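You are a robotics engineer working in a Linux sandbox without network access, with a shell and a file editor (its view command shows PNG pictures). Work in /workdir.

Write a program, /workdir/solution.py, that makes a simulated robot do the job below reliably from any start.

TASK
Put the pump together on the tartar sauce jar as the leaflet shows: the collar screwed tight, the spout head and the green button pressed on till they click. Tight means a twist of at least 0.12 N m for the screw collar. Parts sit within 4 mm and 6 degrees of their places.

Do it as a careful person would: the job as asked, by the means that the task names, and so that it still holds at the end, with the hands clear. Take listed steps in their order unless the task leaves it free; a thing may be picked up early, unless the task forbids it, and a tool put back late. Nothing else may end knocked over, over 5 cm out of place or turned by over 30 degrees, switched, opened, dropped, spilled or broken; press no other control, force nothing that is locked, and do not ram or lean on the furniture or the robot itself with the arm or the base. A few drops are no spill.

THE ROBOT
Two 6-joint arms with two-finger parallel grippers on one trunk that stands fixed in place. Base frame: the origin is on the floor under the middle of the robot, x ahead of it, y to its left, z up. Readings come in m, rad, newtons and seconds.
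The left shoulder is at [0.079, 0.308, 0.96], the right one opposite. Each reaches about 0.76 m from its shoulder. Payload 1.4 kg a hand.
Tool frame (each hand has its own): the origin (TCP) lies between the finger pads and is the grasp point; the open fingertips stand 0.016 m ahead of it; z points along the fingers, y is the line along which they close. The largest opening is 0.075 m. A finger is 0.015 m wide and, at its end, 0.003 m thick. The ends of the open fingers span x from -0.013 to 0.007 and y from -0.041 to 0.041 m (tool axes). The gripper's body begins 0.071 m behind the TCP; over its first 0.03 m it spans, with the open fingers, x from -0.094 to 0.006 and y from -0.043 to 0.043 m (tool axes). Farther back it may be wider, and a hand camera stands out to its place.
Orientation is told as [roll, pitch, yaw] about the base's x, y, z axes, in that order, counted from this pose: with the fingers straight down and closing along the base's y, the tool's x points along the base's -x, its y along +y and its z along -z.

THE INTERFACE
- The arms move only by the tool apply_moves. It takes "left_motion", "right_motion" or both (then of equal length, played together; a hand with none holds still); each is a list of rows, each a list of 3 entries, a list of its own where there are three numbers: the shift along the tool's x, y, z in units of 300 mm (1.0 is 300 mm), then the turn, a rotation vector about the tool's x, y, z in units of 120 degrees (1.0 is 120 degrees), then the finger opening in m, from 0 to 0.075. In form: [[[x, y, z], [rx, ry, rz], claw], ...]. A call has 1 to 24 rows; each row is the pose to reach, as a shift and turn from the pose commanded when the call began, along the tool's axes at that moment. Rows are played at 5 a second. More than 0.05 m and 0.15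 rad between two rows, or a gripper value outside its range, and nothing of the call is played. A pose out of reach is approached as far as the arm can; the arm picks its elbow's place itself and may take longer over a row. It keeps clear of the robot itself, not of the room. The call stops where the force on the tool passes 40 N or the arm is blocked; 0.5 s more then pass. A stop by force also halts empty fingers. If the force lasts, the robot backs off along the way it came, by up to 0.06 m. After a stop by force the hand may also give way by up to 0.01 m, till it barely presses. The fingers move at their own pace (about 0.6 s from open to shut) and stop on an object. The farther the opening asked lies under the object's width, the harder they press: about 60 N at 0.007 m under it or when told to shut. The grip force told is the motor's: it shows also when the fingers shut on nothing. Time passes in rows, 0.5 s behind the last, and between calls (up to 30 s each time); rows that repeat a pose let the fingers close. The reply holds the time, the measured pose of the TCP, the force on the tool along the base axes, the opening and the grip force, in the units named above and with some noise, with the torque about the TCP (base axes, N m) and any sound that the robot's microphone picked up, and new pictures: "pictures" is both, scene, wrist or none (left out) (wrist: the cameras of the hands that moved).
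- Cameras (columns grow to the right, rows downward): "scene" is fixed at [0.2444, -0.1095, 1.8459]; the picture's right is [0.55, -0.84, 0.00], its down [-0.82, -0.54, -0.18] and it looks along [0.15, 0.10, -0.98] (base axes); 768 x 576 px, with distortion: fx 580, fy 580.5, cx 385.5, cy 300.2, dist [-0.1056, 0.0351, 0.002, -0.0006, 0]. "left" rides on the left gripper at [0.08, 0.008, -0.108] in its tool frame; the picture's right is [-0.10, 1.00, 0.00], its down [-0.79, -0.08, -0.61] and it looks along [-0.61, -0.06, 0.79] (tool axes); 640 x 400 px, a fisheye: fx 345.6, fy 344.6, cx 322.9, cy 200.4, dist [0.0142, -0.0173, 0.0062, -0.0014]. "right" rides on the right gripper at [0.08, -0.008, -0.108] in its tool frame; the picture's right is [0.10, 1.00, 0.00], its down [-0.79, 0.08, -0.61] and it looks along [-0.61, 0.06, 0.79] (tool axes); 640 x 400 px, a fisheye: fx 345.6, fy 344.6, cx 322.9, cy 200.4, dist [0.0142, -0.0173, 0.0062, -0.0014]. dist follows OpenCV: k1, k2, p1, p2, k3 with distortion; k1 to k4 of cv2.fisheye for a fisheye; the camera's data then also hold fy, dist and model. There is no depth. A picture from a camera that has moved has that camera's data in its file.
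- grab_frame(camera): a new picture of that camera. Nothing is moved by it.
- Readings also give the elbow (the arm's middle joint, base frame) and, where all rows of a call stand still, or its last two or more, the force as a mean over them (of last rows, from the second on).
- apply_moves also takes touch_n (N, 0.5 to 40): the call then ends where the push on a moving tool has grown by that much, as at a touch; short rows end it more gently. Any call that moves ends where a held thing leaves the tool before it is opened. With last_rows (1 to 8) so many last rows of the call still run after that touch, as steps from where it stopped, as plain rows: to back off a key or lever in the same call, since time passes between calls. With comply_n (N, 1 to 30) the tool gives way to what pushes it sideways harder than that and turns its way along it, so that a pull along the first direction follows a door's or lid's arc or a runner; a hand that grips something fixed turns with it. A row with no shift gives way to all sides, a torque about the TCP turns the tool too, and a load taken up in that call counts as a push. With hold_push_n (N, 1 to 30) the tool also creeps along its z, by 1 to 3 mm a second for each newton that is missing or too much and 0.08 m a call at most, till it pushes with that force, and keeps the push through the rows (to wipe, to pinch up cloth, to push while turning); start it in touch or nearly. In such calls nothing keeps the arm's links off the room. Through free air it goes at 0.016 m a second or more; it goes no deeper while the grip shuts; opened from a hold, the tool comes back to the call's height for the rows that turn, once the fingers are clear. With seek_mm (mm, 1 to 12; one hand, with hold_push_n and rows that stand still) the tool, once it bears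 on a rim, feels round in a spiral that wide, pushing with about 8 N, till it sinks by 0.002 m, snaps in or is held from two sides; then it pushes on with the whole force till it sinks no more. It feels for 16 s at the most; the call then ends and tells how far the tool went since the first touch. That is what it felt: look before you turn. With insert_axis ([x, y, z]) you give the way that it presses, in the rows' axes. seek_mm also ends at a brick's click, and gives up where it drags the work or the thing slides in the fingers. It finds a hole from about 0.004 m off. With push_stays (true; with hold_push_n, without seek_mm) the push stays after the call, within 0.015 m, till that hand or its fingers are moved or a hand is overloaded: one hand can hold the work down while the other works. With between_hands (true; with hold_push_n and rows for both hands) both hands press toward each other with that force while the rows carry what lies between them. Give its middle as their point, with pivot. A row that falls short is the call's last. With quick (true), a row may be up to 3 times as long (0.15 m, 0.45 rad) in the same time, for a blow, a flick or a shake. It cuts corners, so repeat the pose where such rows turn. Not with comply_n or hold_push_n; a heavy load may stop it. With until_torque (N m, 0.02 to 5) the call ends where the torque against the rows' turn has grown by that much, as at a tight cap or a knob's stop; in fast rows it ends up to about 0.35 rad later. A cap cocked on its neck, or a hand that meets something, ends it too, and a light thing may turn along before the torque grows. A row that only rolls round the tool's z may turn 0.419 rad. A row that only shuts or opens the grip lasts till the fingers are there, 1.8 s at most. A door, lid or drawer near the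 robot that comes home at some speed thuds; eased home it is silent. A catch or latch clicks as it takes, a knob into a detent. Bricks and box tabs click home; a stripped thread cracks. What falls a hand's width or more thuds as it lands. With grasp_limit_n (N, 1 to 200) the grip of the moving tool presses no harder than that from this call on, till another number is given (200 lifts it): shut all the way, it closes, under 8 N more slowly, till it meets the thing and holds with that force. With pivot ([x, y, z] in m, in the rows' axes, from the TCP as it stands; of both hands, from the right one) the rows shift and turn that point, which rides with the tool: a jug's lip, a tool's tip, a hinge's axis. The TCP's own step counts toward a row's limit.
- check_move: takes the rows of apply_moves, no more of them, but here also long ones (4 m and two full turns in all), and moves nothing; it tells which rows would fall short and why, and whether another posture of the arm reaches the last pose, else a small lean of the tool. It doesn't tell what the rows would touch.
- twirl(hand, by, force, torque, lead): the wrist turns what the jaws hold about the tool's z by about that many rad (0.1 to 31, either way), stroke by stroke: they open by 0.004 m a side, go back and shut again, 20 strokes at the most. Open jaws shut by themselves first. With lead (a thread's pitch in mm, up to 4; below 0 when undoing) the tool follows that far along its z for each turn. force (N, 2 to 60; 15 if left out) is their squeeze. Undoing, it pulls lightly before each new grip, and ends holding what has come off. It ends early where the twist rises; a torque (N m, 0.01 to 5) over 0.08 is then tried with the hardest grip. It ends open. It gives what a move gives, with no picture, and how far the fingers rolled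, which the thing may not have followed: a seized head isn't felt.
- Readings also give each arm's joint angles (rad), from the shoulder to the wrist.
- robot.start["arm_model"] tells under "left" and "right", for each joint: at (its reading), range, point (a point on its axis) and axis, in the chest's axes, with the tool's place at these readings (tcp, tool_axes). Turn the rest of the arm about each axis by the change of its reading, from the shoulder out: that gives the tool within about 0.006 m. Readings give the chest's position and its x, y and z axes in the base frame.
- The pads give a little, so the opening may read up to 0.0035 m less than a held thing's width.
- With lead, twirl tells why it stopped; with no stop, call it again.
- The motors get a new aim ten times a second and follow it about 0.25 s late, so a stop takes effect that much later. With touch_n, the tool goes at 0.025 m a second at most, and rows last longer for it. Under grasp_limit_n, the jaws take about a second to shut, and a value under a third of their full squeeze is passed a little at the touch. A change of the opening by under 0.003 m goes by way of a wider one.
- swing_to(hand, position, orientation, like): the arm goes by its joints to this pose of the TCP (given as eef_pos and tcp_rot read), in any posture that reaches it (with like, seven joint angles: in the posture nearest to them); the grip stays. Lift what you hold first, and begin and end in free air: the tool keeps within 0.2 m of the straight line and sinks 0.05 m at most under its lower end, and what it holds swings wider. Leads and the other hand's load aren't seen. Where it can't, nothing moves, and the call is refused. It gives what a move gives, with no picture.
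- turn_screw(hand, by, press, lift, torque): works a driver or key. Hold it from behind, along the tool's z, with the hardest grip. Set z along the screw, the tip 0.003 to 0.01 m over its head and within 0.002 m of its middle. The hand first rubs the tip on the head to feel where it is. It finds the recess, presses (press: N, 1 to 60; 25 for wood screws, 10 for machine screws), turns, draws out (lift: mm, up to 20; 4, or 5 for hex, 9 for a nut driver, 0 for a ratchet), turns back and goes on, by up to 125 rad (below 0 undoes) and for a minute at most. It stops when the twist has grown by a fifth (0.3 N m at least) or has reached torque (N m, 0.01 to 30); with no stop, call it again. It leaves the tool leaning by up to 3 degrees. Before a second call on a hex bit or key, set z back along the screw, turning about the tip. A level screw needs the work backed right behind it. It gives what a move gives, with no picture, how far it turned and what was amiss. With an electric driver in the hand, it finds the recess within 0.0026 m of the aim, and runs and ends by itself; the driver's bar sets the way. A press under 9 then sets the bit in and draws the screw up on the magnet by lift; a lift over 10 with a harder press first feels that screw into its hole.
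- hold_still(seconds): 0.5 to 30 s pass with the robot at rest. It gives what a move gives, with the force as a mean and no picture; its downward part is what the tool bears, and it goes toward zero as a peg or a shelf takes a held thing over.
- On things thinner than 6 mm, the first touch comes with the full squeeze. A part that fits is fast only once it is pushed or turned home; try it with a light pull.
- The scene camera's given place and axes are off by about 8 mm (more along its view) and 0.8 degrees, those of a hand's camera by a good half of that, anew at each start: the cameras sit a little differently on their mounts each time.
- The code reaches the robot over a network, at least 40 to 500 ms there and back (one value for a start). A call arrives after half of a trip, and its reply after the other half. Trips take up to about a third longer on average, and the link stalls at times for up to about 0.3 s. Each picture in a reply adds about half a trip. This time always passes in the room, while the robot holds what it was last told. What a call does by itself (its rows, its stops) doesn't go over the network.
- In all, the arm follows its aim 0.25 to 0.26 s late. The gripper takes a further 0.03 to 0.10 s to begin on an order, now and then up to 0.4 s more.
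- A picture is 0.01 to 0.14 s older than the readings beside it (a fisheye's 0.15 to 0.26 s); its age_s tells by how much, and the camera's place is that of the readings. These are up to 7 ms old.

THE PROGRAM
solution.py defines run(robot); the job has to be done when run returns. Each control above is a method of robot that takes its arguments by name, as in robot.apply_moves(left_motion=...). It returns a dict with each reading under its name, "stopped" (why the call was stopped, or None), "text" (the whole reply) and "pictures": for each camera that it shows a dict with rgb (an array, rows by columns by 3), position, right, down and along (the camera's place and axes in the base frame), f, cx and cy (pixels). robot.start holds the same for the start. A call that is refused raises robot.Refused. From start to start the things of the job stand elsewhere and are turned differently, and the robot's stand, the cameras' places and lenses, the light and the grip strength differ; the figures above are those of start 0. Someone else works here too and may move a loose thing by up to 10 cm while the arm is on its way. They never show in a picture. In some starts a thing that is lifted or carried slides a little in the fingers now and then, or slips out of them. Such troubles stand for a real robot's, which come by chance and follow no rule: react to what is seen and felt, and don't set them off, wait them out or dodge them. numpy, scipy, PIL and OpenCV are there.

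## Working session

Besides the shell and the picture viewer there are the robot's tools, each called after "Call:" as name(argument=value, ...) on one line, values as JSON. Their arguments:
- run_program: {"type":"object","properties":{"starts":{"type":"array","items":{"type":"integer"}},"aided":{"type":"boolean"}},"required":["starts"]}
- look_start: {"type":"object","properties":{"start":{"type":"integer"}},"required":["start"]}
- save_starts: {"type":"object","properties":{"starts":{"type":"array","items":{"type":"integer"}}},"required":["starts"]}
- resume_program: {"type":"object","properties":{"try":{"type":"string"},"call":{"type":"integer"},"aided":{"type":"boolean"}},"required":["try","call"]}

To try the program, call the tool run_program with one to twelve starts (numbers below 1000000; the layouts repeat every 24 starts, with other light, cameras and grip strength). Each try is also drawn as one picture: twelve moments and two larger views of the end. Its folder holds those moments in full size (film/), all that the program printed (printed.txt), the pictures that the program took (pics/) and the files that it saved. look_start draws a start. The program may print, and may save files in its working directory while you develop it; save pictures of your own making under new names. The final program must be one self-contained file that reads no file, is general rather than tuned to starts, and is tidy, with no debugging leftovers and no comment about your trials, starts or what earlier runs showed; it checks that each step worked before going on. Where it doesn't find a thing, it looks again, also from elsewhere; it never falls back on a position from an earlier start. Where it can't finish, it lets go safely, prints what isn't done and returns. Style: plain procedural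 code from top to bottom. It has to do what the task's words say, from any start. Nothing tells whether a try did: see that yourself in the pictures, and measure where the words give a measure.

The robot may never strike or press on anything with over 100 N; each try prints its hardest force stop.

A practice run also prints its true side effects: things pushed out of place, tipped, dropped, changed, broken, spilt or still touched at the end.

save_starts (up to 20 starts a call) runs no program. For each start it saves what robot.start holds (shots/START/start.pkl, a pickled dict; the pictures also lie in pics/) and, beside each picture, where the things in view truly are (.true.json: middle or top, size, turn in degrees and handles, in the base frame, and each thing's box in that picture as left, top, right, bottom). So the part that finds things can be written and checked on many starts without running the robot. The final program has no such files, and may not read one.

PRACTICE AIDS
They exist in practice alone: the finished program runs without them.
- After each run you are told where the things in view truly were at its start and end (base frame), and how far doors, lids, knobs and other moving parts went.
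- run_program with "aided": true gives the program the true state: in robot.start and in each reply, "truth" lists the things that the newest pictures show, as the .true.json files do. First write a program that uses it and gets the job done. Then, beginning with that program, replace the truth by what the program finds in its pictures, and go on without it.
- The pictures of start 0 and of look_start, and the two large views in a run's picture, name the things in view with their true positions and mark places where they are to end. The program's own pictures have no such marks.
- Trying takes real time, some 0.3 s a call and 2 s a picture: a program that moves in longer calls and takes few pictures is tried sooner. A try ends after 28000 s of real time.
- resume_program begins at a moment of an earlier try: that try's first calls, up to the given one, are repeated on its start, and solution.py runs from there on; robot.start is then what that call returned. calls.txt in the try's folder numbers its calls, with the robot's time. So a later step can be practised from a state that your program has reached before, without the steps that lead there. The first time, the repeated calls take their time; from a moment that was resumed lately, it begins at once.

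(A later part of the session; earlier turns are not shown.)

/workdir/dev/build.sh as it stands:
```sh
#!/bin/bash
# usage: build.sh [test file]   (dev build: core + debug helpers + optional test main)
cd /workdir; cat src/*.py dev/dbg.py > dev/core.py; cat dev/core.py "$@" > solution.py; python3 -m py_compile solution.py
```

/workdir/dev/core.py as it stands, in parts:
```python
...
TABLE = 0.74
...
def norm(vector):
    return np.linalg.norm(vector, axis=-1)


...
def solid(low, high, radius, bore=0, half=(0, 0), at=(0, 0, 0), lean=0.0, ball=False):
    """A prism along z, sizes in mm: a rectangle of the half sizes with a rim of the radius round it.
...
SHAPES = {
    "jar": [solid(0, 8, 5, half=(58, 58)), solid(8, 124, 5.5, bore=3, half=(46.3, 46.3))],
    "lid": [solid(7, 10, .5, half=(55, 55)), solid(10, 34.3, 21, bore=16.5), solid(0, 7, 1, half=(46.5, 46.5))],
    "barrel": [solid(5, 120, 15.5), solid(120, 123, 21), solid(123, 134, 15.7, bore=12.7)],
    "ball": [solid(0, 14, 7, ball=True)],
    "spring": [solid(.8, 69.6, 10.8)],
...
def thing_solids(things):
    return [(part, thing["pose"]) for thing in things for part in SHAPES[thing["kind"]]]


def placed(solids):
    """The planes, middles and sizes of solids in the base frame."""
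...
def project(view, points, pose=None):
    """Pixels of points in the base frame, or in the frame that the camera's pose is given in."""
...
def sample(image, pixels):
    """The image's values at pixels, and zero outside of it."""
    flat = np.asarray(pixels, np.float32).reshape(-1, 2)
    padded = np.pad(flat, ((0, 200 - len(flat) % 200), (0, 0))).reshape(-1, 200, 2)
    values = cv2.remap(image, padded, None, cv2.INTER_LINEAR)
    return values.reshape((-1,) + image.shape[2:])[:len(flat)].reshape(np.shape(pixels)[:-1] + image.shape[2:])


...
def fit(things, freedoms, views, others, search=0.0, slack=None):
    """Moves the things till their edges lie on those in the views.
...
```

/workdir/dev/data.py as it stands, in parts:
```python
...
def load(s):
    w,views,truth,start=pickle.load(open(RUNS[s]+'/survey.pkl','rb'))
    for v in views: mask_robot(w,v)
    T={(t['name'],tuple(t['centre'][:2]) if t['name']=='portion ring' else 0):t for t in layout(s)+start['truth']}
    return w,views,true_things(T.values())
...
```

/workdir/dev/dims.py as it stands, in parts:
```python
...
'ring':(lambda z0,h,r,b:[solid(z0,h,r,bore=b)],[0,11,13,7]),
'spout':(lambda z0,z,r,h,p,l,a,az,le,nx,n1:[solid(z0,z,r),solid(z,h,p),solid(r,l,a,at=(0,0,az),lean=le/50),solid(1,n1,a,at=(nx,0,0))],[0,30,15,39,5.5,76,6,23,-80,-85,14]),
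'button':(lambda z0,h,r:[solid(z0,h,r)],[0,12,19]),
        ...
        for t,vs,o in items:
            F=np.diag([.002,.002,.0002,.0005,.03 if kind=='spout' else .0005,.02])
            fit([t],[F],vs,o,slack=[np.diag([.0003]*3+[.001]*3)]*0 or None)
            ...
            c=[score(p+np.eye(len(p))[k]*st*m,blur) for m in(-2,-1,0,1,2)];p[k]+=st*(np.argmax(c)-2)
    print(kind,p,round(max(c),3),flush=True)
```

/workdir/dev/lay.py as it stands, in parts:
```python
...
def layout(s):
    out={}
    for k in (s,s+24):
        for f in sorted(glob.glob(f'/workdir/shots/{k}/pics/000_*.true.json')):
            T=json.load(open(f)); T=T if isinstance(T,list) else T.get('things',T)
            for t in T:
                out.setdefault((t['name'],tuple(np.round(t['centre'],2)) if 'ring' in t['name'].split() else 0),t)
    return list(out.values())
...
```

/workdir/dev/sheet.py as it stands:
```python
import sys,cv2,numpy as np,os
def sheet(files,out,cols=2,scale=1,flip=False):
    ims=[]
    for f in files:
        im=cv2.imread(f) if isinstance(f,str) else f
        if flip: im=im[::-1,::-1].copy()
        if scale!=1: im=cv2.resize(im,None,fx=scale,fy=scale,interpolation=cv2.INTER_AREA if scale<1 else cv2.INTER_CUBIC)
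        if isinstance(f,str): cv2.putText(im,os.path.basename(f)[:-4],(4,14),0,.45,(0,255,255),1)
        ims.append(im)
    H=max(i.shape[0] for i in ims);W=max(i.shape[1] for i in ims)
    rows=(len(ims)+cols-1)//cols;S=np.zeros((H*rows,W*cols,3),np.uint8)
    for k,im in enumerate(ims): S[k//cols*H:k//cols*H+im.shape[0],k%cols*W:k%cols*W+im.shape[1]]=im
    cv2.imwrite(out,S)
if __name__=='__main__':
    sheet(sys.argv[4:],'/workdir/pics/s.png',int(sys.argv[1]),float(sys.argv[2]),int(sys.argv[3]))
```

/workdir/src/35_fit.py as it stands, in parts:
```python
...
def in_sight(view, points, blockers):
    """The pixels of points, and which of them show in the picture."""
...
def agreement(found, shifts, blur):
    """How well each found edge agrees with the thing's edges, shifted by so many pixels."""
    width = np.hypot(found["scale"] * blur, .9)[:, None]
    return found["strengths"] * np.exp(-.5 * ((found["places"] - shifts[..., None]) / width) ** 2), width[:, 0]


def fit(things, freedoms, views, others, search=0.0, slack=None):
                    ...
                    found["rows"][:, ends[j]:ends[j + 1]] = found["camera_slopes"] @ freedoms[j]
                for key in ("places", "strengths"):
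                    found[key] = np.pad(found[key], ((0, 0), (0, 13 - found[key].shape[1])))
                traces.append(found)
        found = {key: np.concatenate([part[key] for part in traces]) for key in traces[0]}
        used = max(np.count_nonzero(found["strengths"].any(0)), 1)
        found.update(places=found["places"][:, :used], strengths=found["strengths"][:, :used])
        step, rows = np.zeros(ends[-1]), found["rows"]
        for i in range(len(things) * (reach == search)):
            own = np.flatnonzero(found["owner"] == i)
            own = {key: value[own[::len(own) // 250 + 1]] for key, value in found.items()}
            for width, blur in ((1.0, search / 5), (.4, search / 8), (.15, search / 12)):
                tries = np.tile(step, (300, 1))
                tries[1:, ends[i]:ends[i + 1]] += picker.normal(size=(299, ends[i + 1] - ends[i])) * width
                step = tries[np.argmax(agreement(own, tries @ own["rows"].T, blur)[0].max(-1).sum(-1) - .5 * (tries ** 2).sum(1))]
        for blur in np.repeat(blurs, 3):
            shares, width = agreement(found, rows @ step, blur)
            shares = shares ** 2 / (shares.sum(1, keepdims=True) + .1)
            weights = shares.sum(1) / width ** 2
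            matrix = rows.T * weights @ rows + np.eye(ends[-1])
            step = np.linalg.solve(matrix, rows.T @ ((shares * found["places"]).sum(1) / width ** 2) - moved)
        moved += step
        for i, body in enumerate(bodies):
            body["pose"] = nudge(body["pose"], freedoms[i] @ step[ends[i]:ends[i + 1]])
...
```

View /workdir/pics/s.png

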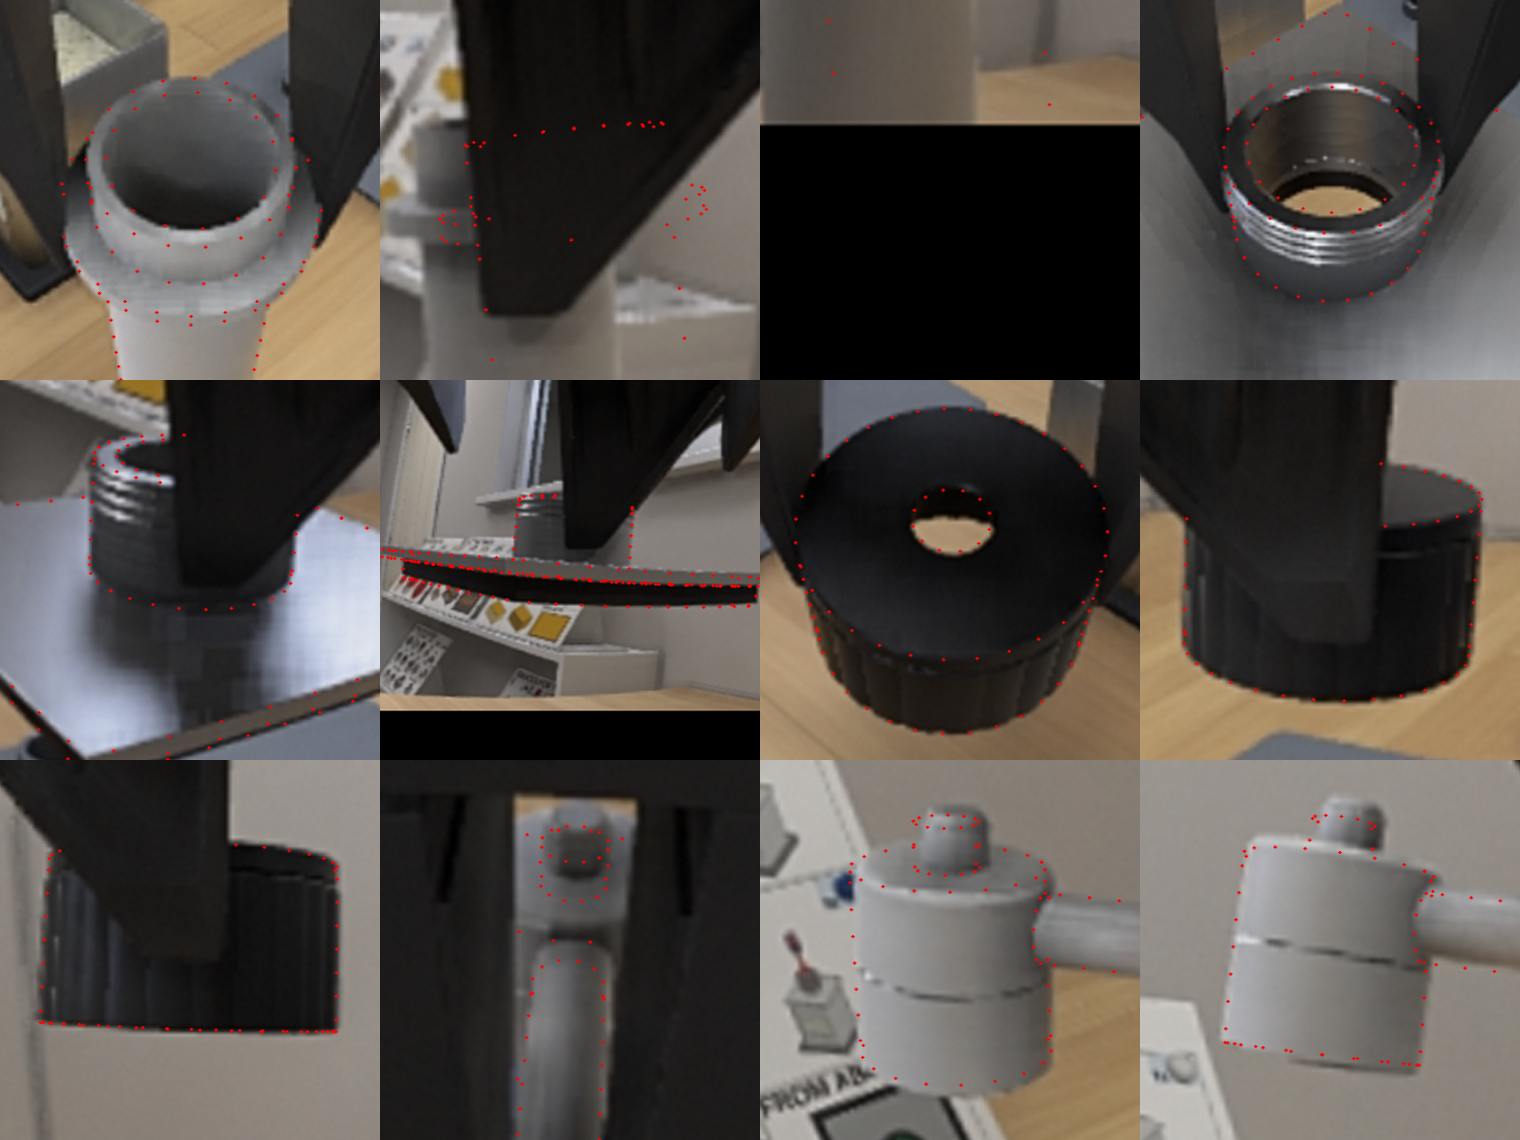

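```bash
cd /workdir && python3 - <<'E'
p='src/35_fit.py';s=open(p).read()
old=s[s.index('        for i in range(len(things) * (reach == search)):'):s.index('        for blur in np.repeat')]
new='''        for i in list(range(len(things), len(bodies))) + list(range(len(things))) if reach == search else []:
            own = np.flatnonzero(rows[:, ends[i]:ends[i + 1]].any(1))
            own = {key: value[own[::len(own) // 250 + 1]] for key, value in found.items()}
            for width, blur in ((1.0, search / 5), (.4, search / 8), (.15, search / 12)):
                tries = np.tile(step, (300, 1))
                tries[1:, ends[i]:ends[i + 1]] += picker.normal(size=(299, ends[i + 1] - ends[i])) * width
                step = tries[np.argmax(agreement(own, tries @ own["rows"].T, blur)[0].max(-1).sum(-1) - .5 * (tries ** 2).sum(1))]
'''
open(p,'w').write(s.replace(old,new))
p='dev/dims.py';s=open(p).read()
s=s.replace("lambda z0,z,r,h,p,l,a,az,le,nx,n1:[solid(z0,z,r),solid(z,h,p),solid(r,l,a,at=(0,0,az),lean=le/50),solid(1,n1,a,at=(nx,0,0))],[0,30,15,39,5.5,76,6,23,-80,-85,14]","lambda z,r,p,l,a,az,le,nx,n0:[solid(0,z,r),solid(z,38.5,p),solid(r,l,a,at=(0,0,az),lean=le/50),solid(n0,n0+9,a,at=(nx,0,0))],[29.5,15,5,78,5.5,22,-80,-84,2]")
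s=s.replace("F=np.diag([.002,.002,.0002,","F=np.diag([.002,.002,.003 if kind=='spout' else .0002,").replace("    print(kind,p,","    print([(np.round((t['pose'][0][2]-.74)*1e3,1),np.round(t['pose'][1][2,0],3)) for t,_,_ in items])\n    print(kind,p,")
open(p,'w').write(s)
E
dev/build.sh; cd dev; export OMP_NUM_THREADS=1 OPENBLAS_NUM_THREADS=1; (timeout 300 python3 dims.py spout | sed 's/np.float64//g' > /tmp/a.txt 2>&1 &) ; cat > col.py <<'E'
from data import *
from collections import defaultdict
rng=np.random.default_rng(0);C=defaultdict(list);W=[]
for s in range(0,24):
    w,views,T=load(s);ws=[]
    for v in views:
        P=np.c_[w['marks'],np.full(len(w['marks']),TABLE)];px,ok=in_sight(v,P[::4],placed(thing_solids(T)+v['solids']))
        L=np.log(cv2.GaussianBlur(v['rgb'].astype(np.float32),(0,0),1)+8);wood=np.median(sample(L,px[ok]),0);ws.append(wood)
        C['wood'].append(sample(L,px[ok])[:20]-wood)
        for t in T:
            if t['tilt']>4: continue
            part=SHAPES[t['kind']][{'plunger':1}.get(t['kind'],0)]
            if t['kind']=='jar': loc=np.c_[rng.uniform(-.04,.04,(20,2)),np.full(20,.09)]
            elif t['kind']=='board': loc=np.c_[rng.uniform(-.09,.09,(20,2)),np.full(20,.009)]
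            elif t['kind']=='lid': loc=np.c_[rng.choice([-.04,.04],20),rng.uniform(-.04,.04,20),np.full(20,.011)]
            else: loc=np.c_[np.zeros((6,2)),np.linspace(.3,.7,6)*(part['high']-part['low'])+part['low']]+[.009*(t['kind']=='ring'),0,0]
            px,ok=in_sight(v,t['pose'][0]+loc@t['pose'][1].T,placed(thing_solids([o for o in T if o is not t])+v['solids']))
            if t['kind']=='jar' and v['name']!='scene': continue
            C[t['kind']].append(sample(L,px[ok])-wood)
    ws=np.array(ws)
    if s<6: print(s,np.exp(ws[0:16:2].mean(0)).round(),ws[0:16:2].std(0),np.exp(ws[1:16:2].mean(0)).round(),np.exp(ws[16]).round(), np.std(ws[0:16:2,2]-ws[0:16:2,0]))
for k,c in C.items():
    c=np.vstack(c);f=np.c_[c.mean(1),c[:,2]-c[:,0],c[:,1]-(c[:,0]+c[:,2])/2]
    print(k.ljust(8),*[np.percentile(f[:,j],[5,25,50,75,95]) for j in range(3)])
E
timeout 300 python3 col.py; cat /tmp/a.txt
```

```text
0 [232. 194. 145.] [0.06 0.06 0.07] [198. 171. 129.] [181. 155. 117.] 0.03151374
1 [195. 165. 124.] [0.06 0.06 0.08] [170. 143. 109.] [171. 146. 109.] 0.026517183
2 [166. 139. 100.] [0.03 0.03 0.05] [187. 161. 120.] [174. 140.  97.] 0.02172769
3 [185. 148. 106.] [0.1  0.1  0.12] [162. 129.  93.] [169. 133.  98.] 0.040088132
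4 [169. 147. 110.] [0.04 0.04 0.04] [174. 152. 119.] [136. 118.  89.] 0.010758662
5 [158. 135. 103.] [0.06 0.07 0.07] [158. 131.  99.] [162. 136. 105.] 0.011163678
wood     [-0.22 -0.04  0.03  0.1   0.2 ] [-0.06 -0.02  0.01  0.05  0.11] [-0.03 -0.01 -0.01  0.    0.01]
lid      [-0.55 -0.25 -0.13 -0.02  0.3 ] [0.38 0.45 0.48 0.52 0.58] [-0.09 -0.08 -0.07 -0.06 -0.05]
ball     [-0.48 -0.28 -0.16 -0.06  0.04] [-0.04  0.04  0.18  0.44  0.59] [-0.08 -0.06 -0.04 -0.02  0.  ]
spring   [-0.63 -0.35 -0.2  -0.06  0.14] [0.03 0.17 0.31 0.5  0.56] [-0.09 -0.07 -0.06 -0.04 -0.01]
plunger  [-0.78 -0.51 -0.39 -0.22  0.04] [-0.    0.17  0.3   0.46  0.59] [-0.08 -0.07 -0.06 -0.04  0.  ]
ring     [-1.24 -0.8  -0.51 -0.32 -0.12] [0.21 0.62 1.04 1.34 1.53] [-0.17 -0.14 -0.12 -0.1  -0.06]
collar   [-2.07 -1.35 -1.05 -0.91 -0.68] [0.23 0.45 0.49 0.52 0.57] [-0.1  -0.09 -0.08 -0.07 -0.05]
spout    [-0.44 -0.17  0.1   0.32  0.45] [0.17 0.34 0.43 0.48 0.52] [-0.08 -0.07 -0.06 -0.05 -0.04]
button   [-0.93 -0.65 -0.55 -0.44 -0.19] [0.5  0.59 0.62 0.66 0.69] [0.17 0.39 0.47 0.52 0.59]
board    [-0.66 -0.28 -0.2  -0.15 -0.05] [0.51 0.55 0.58 0.6  0.62] [-0.09 -0.08 -0.08 -0.07 -0.06]
jar      [-0.26 -0.05  0.08  0.16  0.29] [0.23 0.28 0.32 0.35 0.39] [-0.05 -0.02 -0.01 -0.01  0.  ]
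barrel   [-0.33 -0.18 -0.06  0.1   0.29] [0.15 0.26 0.34 0.4  0.46] [-0.07 -0.06 -0.06 -0.05 -0.03]
```

```bash
cd /workdir/dev; cat /tmp/a.txt; export OMP_NUM_THREADS=1; cat > t3.py <<'E'
from data import *
ims=[]
for name in ('grey pump board','grey spout board'):
    acc={z:[] for z in (.008,.018,.028)}
    for s in range(0,24,2):
        w,views,T=load(s)
        t=[t for t in T if t['name']==name][0]
        fit([t],[np.diag([.003,.003,.0002,.001,.001,.02])],views[:16],[o for o in T if o is not t],.006)
        x,y=np.meshgrid(np.arange(.14,-.14,-.0005),np.arange(.115,-.115,-.0005),indexing='ij')
        for v in sorted(views[:16],key=lambda v:norm(v['pose'][0]-t['pose'][0]))[:5]:
            for z in acc:
                px=project(v,t['pose'][0]+np.stack([x,y,0*x+z],-1)@t['pose'][1].T).astype(np.float32)
                g=cv2.remap(v['rgb'][...,1].astype(np.float32),px,None,cv2.INTER_LINEAR);g=np.log(cv2.GaussianBlur(g,(0,0),1)+10)
                e=np.minimum(np.hypot(cv2.Sobel(g,-1,1,0),cv2.Sobel(g,-1,0,1)),.5);ok=cv2.remap(v['free'],px,None,cv2.INTER_NEAREST)
                acc[z].append((e*ok).astype(np.float16))
    for z in acc:
        m=np.mean(acc[z],0,dtype=np.float32);im=np.dstack([np.clip(m*1100,0,255).astype(np.uint8)]*3)
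        for k in range(0,560,40): im[k,:6]=(0,0,255)
        for k in range(30,460,40): im[:6,k]=(0,0,255)
        ims.append(im)
sheet(ims,'/workdir/pics/s.png',3)
print(sorted((t['centre'][0]-t['size'][1]/2*abs(np.sin(np.radians(t['yaw'])))-t['size'][0]/2*abs(np.cos(np.radians(t['yaw']))),t['centre'][1],t['size'],t['yaw']) for s in range(24) for t in layout(s) if 'leaflet' in t['name'])[:4])
E
timeout 300 python3 t3.py
```

```text
[((2.3), (0.016)), ((1.9), (0.017)), ((2.0), (0.009)), ((-6.3), (0.01)), ((2.9), (0.036)), ((9.8), (0.001)), ((2.2), (0.009)), ((3.1), (-0.022))]
spout [ 29.5  14.7   4.7  78.9   5.5  22.  -80.  -82.5   6.7] 0.517
[]
```

View /workdir/pics/s.png

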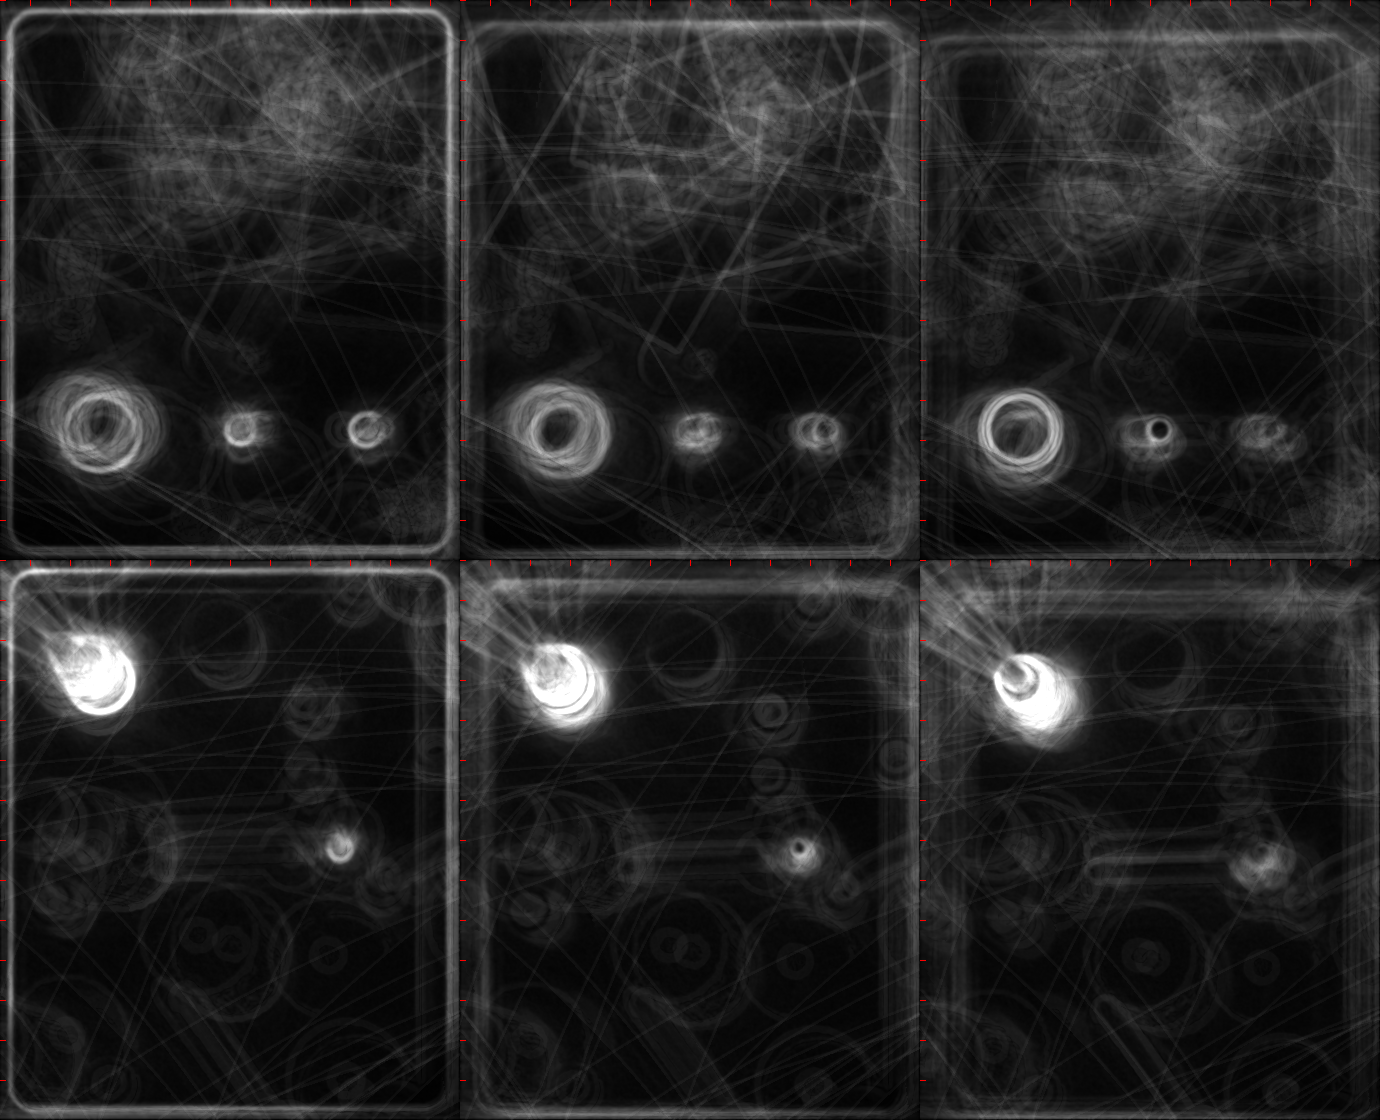

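```bash
cd /workdir; ls; wc -l src/* dev/*.py; cat src/10_base.py src/20_arm.py
```

```text
__pycache__
dev
pics
runs
shots
solution.py
src
start0
    77 src/10_base.py
   202 src/20_arm.py
   121 src/25_shapes.py
   282 src/30_cam.py
   109 src/35_fit.py
    22 dev/cam.py
    24 dev/col.py
   871 dev/core.py
    28 dev/data.py
    80 dev/dbg.py
    44 dev/dims.py
    34 dev/explore1.py
    23 dev/explore2.py
    37 dev/explore3.py
     6 dev/fine.py
    20 dev/fingers.py
    62 dev/fingers2.py
    22 dev/fitcal.py
    35 dev/kin.py
    32 dev/lay.py
    19 dev/leaf.py
    16 dev/ov.py
    83 dev/sfm.py
    15 dev/sheet.py
    11 dev/shots.py
    18 dev/t1.py
    14 dev/t2.py
    22 dev/t3.py
    35 dev/t_e1.py
    27 dev/t_e2.py
    25 dev/t_e3.py
    14 dev/t_survey.py
  2430 total
"""Puts the sauce pump together on the jar, as the leaflet shows.

The arms first calibrate themselves on the grain of the table and find the parts. The jar is
drawn to where both arms work well, and each part is then gripped, lined up under both hand
cameras, set in and checked. Lengths are in m, angles in rad, poses are (position, axes).
"""
import cv2
import numpy as np
from scipy.ndimage import map_coordinates
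from scipy.spatial import ConvexHull
from scipy.spatial.transform import Rotation

TABLE = 0.74
UP = np.array([0.0, 0.0, 1.0])
FINGERS_DOWN = np.diag([-1.0, 1.0, -1.0])
WIDE = 0.075
CUBE = np.array([[x, y, z] for x in (-1, 1) for y in (-1, 1) for z in (-1, 1)])


# ---------------------------------------------------------------- geometry

def turn(vector):
    """Rotation matrices of rotation vectors."""
    vector = np.asarray(vector, float)
    return Rotation.from_rotvec(vector.reshape(-1, 3)).as_matrix().reshape(vector.shape[:-1] + (3, 3))


def turn_vector(matrix):
    """Rotation vectors of rotation matrices."""
    return Rotation.from_matrix(matrix.reshape(-1, 3, 3)).as_rotvec().reshape(matrix.shape[:-1])


def apply(matrix, vector):
    return np.einsum("...ij,...j->...i", matrix, vector)


def back(matrix):
    return np.swapaxes(matrix, -1, -2)


def norm(vector):
    return np.linalg.norm(vector, axis=-1)


def unit(vector):
    return vector / (norm(vector)[..., None] + 1e-12)


def wrap(angle, period=2 * np.pi):
    return (angle + period / 2) % period - period / 2


def heading(yaw):
    return np.stack([np.cos(yaw), np.sin(yaw), 0 * yaw], -1)


def tool_axes(yaw, tilt):
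    """Fingers down, then leaned forward by tilt toward the heading yaw."""
    return turn(np.multiply.outer(yaw, UP)) @ turn(np.multiply.outer(tilt, [0, -1, 0])) @ FINGERS_DOWN


def pose_error(goal, pose):
    return np.concatenate([goal[0] - pose[0], turn_vector(goal[1] @ back(pose[1]))], -1)


def compose(outer, inner):
    return outer[0] + apply(outer[1], inner[0]), outer[1] @ inner[1]


def invert(pose):
    return -apply(back(pose[1]), pose[0]), back(pose[1])


def nudge(pose, change):
    return pose[0] + change[..., :3], turn(change[..., 3:]) @ pose[1]


# ---------------------------------------------------------------- the arms

JOINTS = [0, 1, 3, 4, 5, 6]
# What parts the true tool from the one that is read: the tool's seat (shift, turn), the joints'
# zeros, their sag under the arm's weight, their play, and the shift of the arm's foot.
ERROR_GUESS = np.array([0] * 12 + [0, -.01, -.02, -.04, -.04, 0] + [.0035, .0006, 0, .0006, .002, .002] + [0] * 3)
ERROR_SPREAD = np.array([.006] * 3 + [.04] * 3 + [.012, .02, .025, .03, .025, .01]
                        + [1e-5, .006, .015, .03, .03, 1e-5] + [.0005] * 6 + [.0015] * 3)
# How far each joint trails its command when it has turned down and up.
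FRICTION_LAG = np.array([[-.007, -.018, -.015, -.016, -.012, -.011], [.006, .023, .010, .012, .013, .012]])

# How readily each joint is used for a fine correction, and the least that is worth asking of it.
JOINT_EASE = np.array([.02, .012, .006, .02, .02, .02])
JOINT_QUANTUM = np.array([.0007, .002, .005, .001, .001, .005])


def new_arm(start, name):
    model, chest = start["arm_model"][name], np.array(start["chest position"])
    side = 1 if name == "left" else -1
    camera_axes = np.array([[-.0976 * side, .9952, 0], [-.787, -.0772 * side, -.6121], [-.6092, -.0597 * side, .7908]])
    arm = dict(name=name, side=side, zero=np.array(model["at"])[JOINTS], range=np.array(model["range"])[JOINTS],
               points=np.array(model["point"])[JOINTS] + chest, axes=unit(np.array(model["axis"])[JOINTS]),
               tool=(np.array(model["tcp"]) + chest, turn(turn_vector(np.array(model["tool_axes"]).T))),
               camera=(np.array([.08, .0085 * side, -.1083]), turn(turn_vector(camera_axes.T))),
               errors=ERROR_GUESS.copy(), lag=FRICTION_LAG.copy(), opening=WIDE, held=None)
    arm["q"] = arm["aim"] = arm["goal"] = arm["zero"].copy()
    arm["play"] = np.zeros(6)
    return arm


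def chain(arm, q):
    """The tool's pose as it is read at joint angles q, its Jacobian, and a point on each joint's axis."""
    q = np.asarray(q, float)
    turns = turn(arm["axes"] * (q - arm["zero"])[..., None])
    pose = np.zeros(q.shape[:-1] + (3,)), np.broadcast_to(np.eye(3), q.shape[:-1] + (3, 3))
    axes, points = [], []
    for j, (axis, point) in enumerate(zip(arm["axes"], arm["points"])):
        axes.append(pose[1] @ axis)
        points.append(pose[0] + pose[1] @ point)
        pose = compose(pose, (point - turns[..., j, :, :] @ point, turns[..., j, :, :]))
    pose, axes, points = compose(pose, arm["tool"]), np.stack(axes, -2), np.stack(points, -2)
    return pose, back(np.concatenate([np.cross(axes, pose[0][..., None, :] - points), axes], -1)), points


def weight_arms(arm, q):
    """Each joint's lever on the weight of the hand."""
    pose, jacobian, _ = chain(arm, q)
    lever = pose[1] @ [-.044, 0, -.12]
    return jacobian[..., 2, :] + jacobian[..., 3, :] * lever[..., 1:2] - jacobian[..., 4, :] * lever[..., 0:1]


def true_pose(arm, q, play=0.0):
    errors = arm["errors"]
    bent = q + errors[6:12] + errors[12:18] * weight_arms(arm, q) - errors[18:24] * play
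    position, axes = compose(chain(arm, bent)[0], (errors[:3], turn(errors[3:6])))
    return position + errors[24:], axes


def tool_pose(arm):
    return true_pose(arm, arm["q"], arm["play"])


def solve(arm, goal, q=None, read=False):
    """Joint angles that bring the tool truly (or as it is read) to goal, and whether they do."""
    if q is None:
        away = goal[0] - arm["points"][0]
        q = np.zeros(away.shape[:-1] + (6,)) + [0, .4, 1.7, .6, 1.57, 0]
        q[..., 0] = np.arctan2(away[..., 1], away[..., 0]) * arm["axes"][0, 2]
    weights = np.array([1, 1, 1, .2, .2, .2])
    for _ in range(30):
        pose, jacobian, _ = chain(arm, q)
        error = pose_error(goal, pose if read else true_pose(arm, q)) * weights
        jacobian = jacobian * weights[:, None]
        step = np.linalg.solve(back(jacobian) @ jacobian + 5e-5 * np.eye(6), apply(back(jacobian), error)[..., None])[..., 0]
        step *= .35 / np.maximum(np.abs(step).max(-1, keepdims=True), .35)
        last, q = q, np.clip(q + step, arm["range"][:, 0] + .05 * (not read), arm["range"][:, 1] - .05 * (not read))
        if np.abs(q - last).max() < 1e-4:
            break
    return q, (norm(error) < 5e-4) & (q[..., 2] > .3)


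def take_readings(world, reply):
    world["reply"] = reply
    for name, arm in world["arms"].items():
        axes = Rotation.from_euler("xyz", reply[name + "_tcp_rot"]).as_matrix() @ FINGERS_DOWN
        told = np.array(reply[name + "_joint angles"])[JOINTS]
        arm["q"] = solve(arm, (np.array(reply[name + "_eef_pos"]), axes), told, read=True)[0]
        arm["play"] = np.tanh((arm["aim"] - arm["q"]) / .005)
        arm["gap"] = reply[name + "_gripper_width"]
        arm["force"] = np.array(reply[name + "_force"])


def swing(world, arm, q):
    """Goes to q by an absolute command, after which the commanded pose is known again."""
    position, axes = chain(arm, q)[0]
    reply = world["robot"].swing_to(hand=arm["name"], position=position.tolist(),
                                    orientation=Rotation.from_matrix(axes @ FINGERS_DOWN).as_euler("xyz").tolist(),
                                    like=np.insert(q, 2, 0).tolist())
    arm["aim"], arm["goal"] = q.copy(), q.copy()
    take_readings(world, reply)


def short_rows(arm, aims):
    """The commanded joint angles, with rows put in where a step would be too long for one."""
    rows, last = [], arm["aim"]
    for aim in aims:
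        error = pose_error(chain(arm, aim)[0], chain(arm, last)[0])
        rows += list(np.linspace(last, aim, int(max(norm(error[:3]) / .046, norm(error[3:]) / .14)) + 2)[1:])
        last = aim
    return np.array(rows)


def command(world, aims, **options):
    """Plays rows of commanded joint angles, given by the arm's name. Returns the last reply."""
    aims = {name: short_rows(world["arms"][name], rows) for name, rows in aims.items()}
    count = max(len(rows) for rows in aims.values())
    for first in range(0, count, 24):
        request = {key: value for key, value in options.items() if key != "pictures" or first + 24 >= count}
        for name, rows in aims.items():
            arm = world["arms"][name]
            rows = rows[np.minimum(np.arange(first, min(first + 24, count)), len(rows) - 1)]
            shift, axes = compose(invert(chain(arm, arm["aim"])[0]), chain(arm, rows)[0])
            request[name + "_motion"] = [[s, t, arm["opening"]] for s, t in zip((shift / .3).tolist(), (turn_vector(axes) / np.radians(120)).tolist())]
            arm["aim"] = rows[-1]
        reply = world["robot"].apply_moves(**request)
        take_readings(world, reply)
        if reply["stopped"]:
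            note("STOPPED", reply["stopped"])  #DBG
            for name in aims:
                world["arms"][name]["aim"] = world["arms"][name]["q"]
            break
    return reply


def lead(arm, path):
    """Commands that lead each joint along the path by as much as it trails."""
    aims, last, ahead = [], arm["q"], arm["aim"] - arm["q"]
    for q in path:
        moves = np.abs(q - last) > .0015
        ahead = np.where(moves, np.where(q > last, arm["lag"][1], arm["lag"][0]), ahead)
        last = np.where(moves, q, last)
        aims.append(last + ahead)
    return aims


def follow(world, paths, free=True, **options):
    """Takes the named arms along paths of joint angles; in free air it learns how far they trail."""
    before = {name: world["arms"][name]["q"] for name in paths}
    reply = command(world, {name: lead(world["arms"][name], path) for name, path in paths.items()}, **options)
    for name, path in paths.items():
        arm = world["arms"][name]
        arm["goal"] = np.array(path[-1])
        if free and not reply["stopped"]:
            trail, moved = arm["aim"] - arm["q"], np.abs(arm["q"] - before[name]) > .008
            for way in (0, 1):
                seen = moved & ((trail > 0) == way) & (np.abs(trail) > .002) & (np.abs(trail) < .05)
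                arm["lag"][way] += np.where(seen, .6 * (trail - arm["lag"][way]), 0)
    return reply


def joint_line(arm, start, end, pace=1.0):
    """Rows from start to end, straight in the joints, that begin and end gently."""
    poses = chain(arm, np.linspace(start, end, 9))[0]
    steps = pose_error((poses[0][1:], poses[1][1:]), (poses[0][:-1], poses[1][:-1]))
    count = int(8 * max(norm(steps[:, :3]).max() / .036, norm(steps[:, 3:]).max() / .11) / pace) + 1
    speed = np.minimum(np.minimum(np.arange(count + 1) + .5, np.arange(count + 1)[::-1] + .5), 1)
    return list(start + (np.cumsum(speed) / speed.sum())[:, None] * (end - start))


def tool_line(arm, goal, step=.012):
    """Rows that take the tool straight from where it is to goal."""
    start = tool_pose(arm)
    error = pose_error(goal, start)
    count = int(max(norm(error[:3]), norm(error[3:]) / 4) / step) + 1
    poses = nudge(start, np.linspace(0, 1, count + 1)[1:, None] * error)
    return list(solve(arm, poses, np.tile(arm["q"], (count, 1)))[0])


def settle(world, arm, goal, point=np.zeros(3), within=(.0006, .002, .02), tries=14):
    """Nudges the joints through their friction till a point that rides with the tool is where it is at goal.

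    The limits are sideways, in height and in angle. Returns whether they were met.
    """
    weights = 1 / np.repeat(within, (2, 1, 3))
    for _ in range(tries):
        pose, jacobian = tool_pose(arm), chain(arm, arm["q"])[1]
        error = pose_error(compose(goal, (point, np.eye(3))), compose(pose, (point, np.eye(3)))) * weights
        if max(norm(error[:2]), abs(error[2]), norm(error[3:])) < 1:
            note("  settled", _, error / weights * 1e3)  #DBG
            return True
        jacobian[:3] += np.cross(jacobian[3:].T, pose[1] @ point).T
        jacobian *= weights[:, None]
        step = np.linalg.solve(jacobian.T @ jacobian + np.diag(JOINT_EASE ** -2), jacobian.T @ error)
        ahead, lag = arm["aim"] - arm["q"], np.where(step > 0, arm["lag"][1], arm["lag"][0])
        ahead = np.where(step > 0, np.maximum(ahead, lag * .7), np.minimum(ahead, lag * .7)) + np.sign(step) * np.clip(np.abs(step) * .8, .001, .04)
        aim = np.where(np.abs(step) > JOINT_QUANTUM, arm["q"] + ahead, arm["q"] + (arm["aim"] - arm["q"]) * .8)
        if command(world, {arm["name"]: [aim] * 2})["stopped"]:
            break
    note("  unsettled", error / weights * 1e3)  #DBG
    return False
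```

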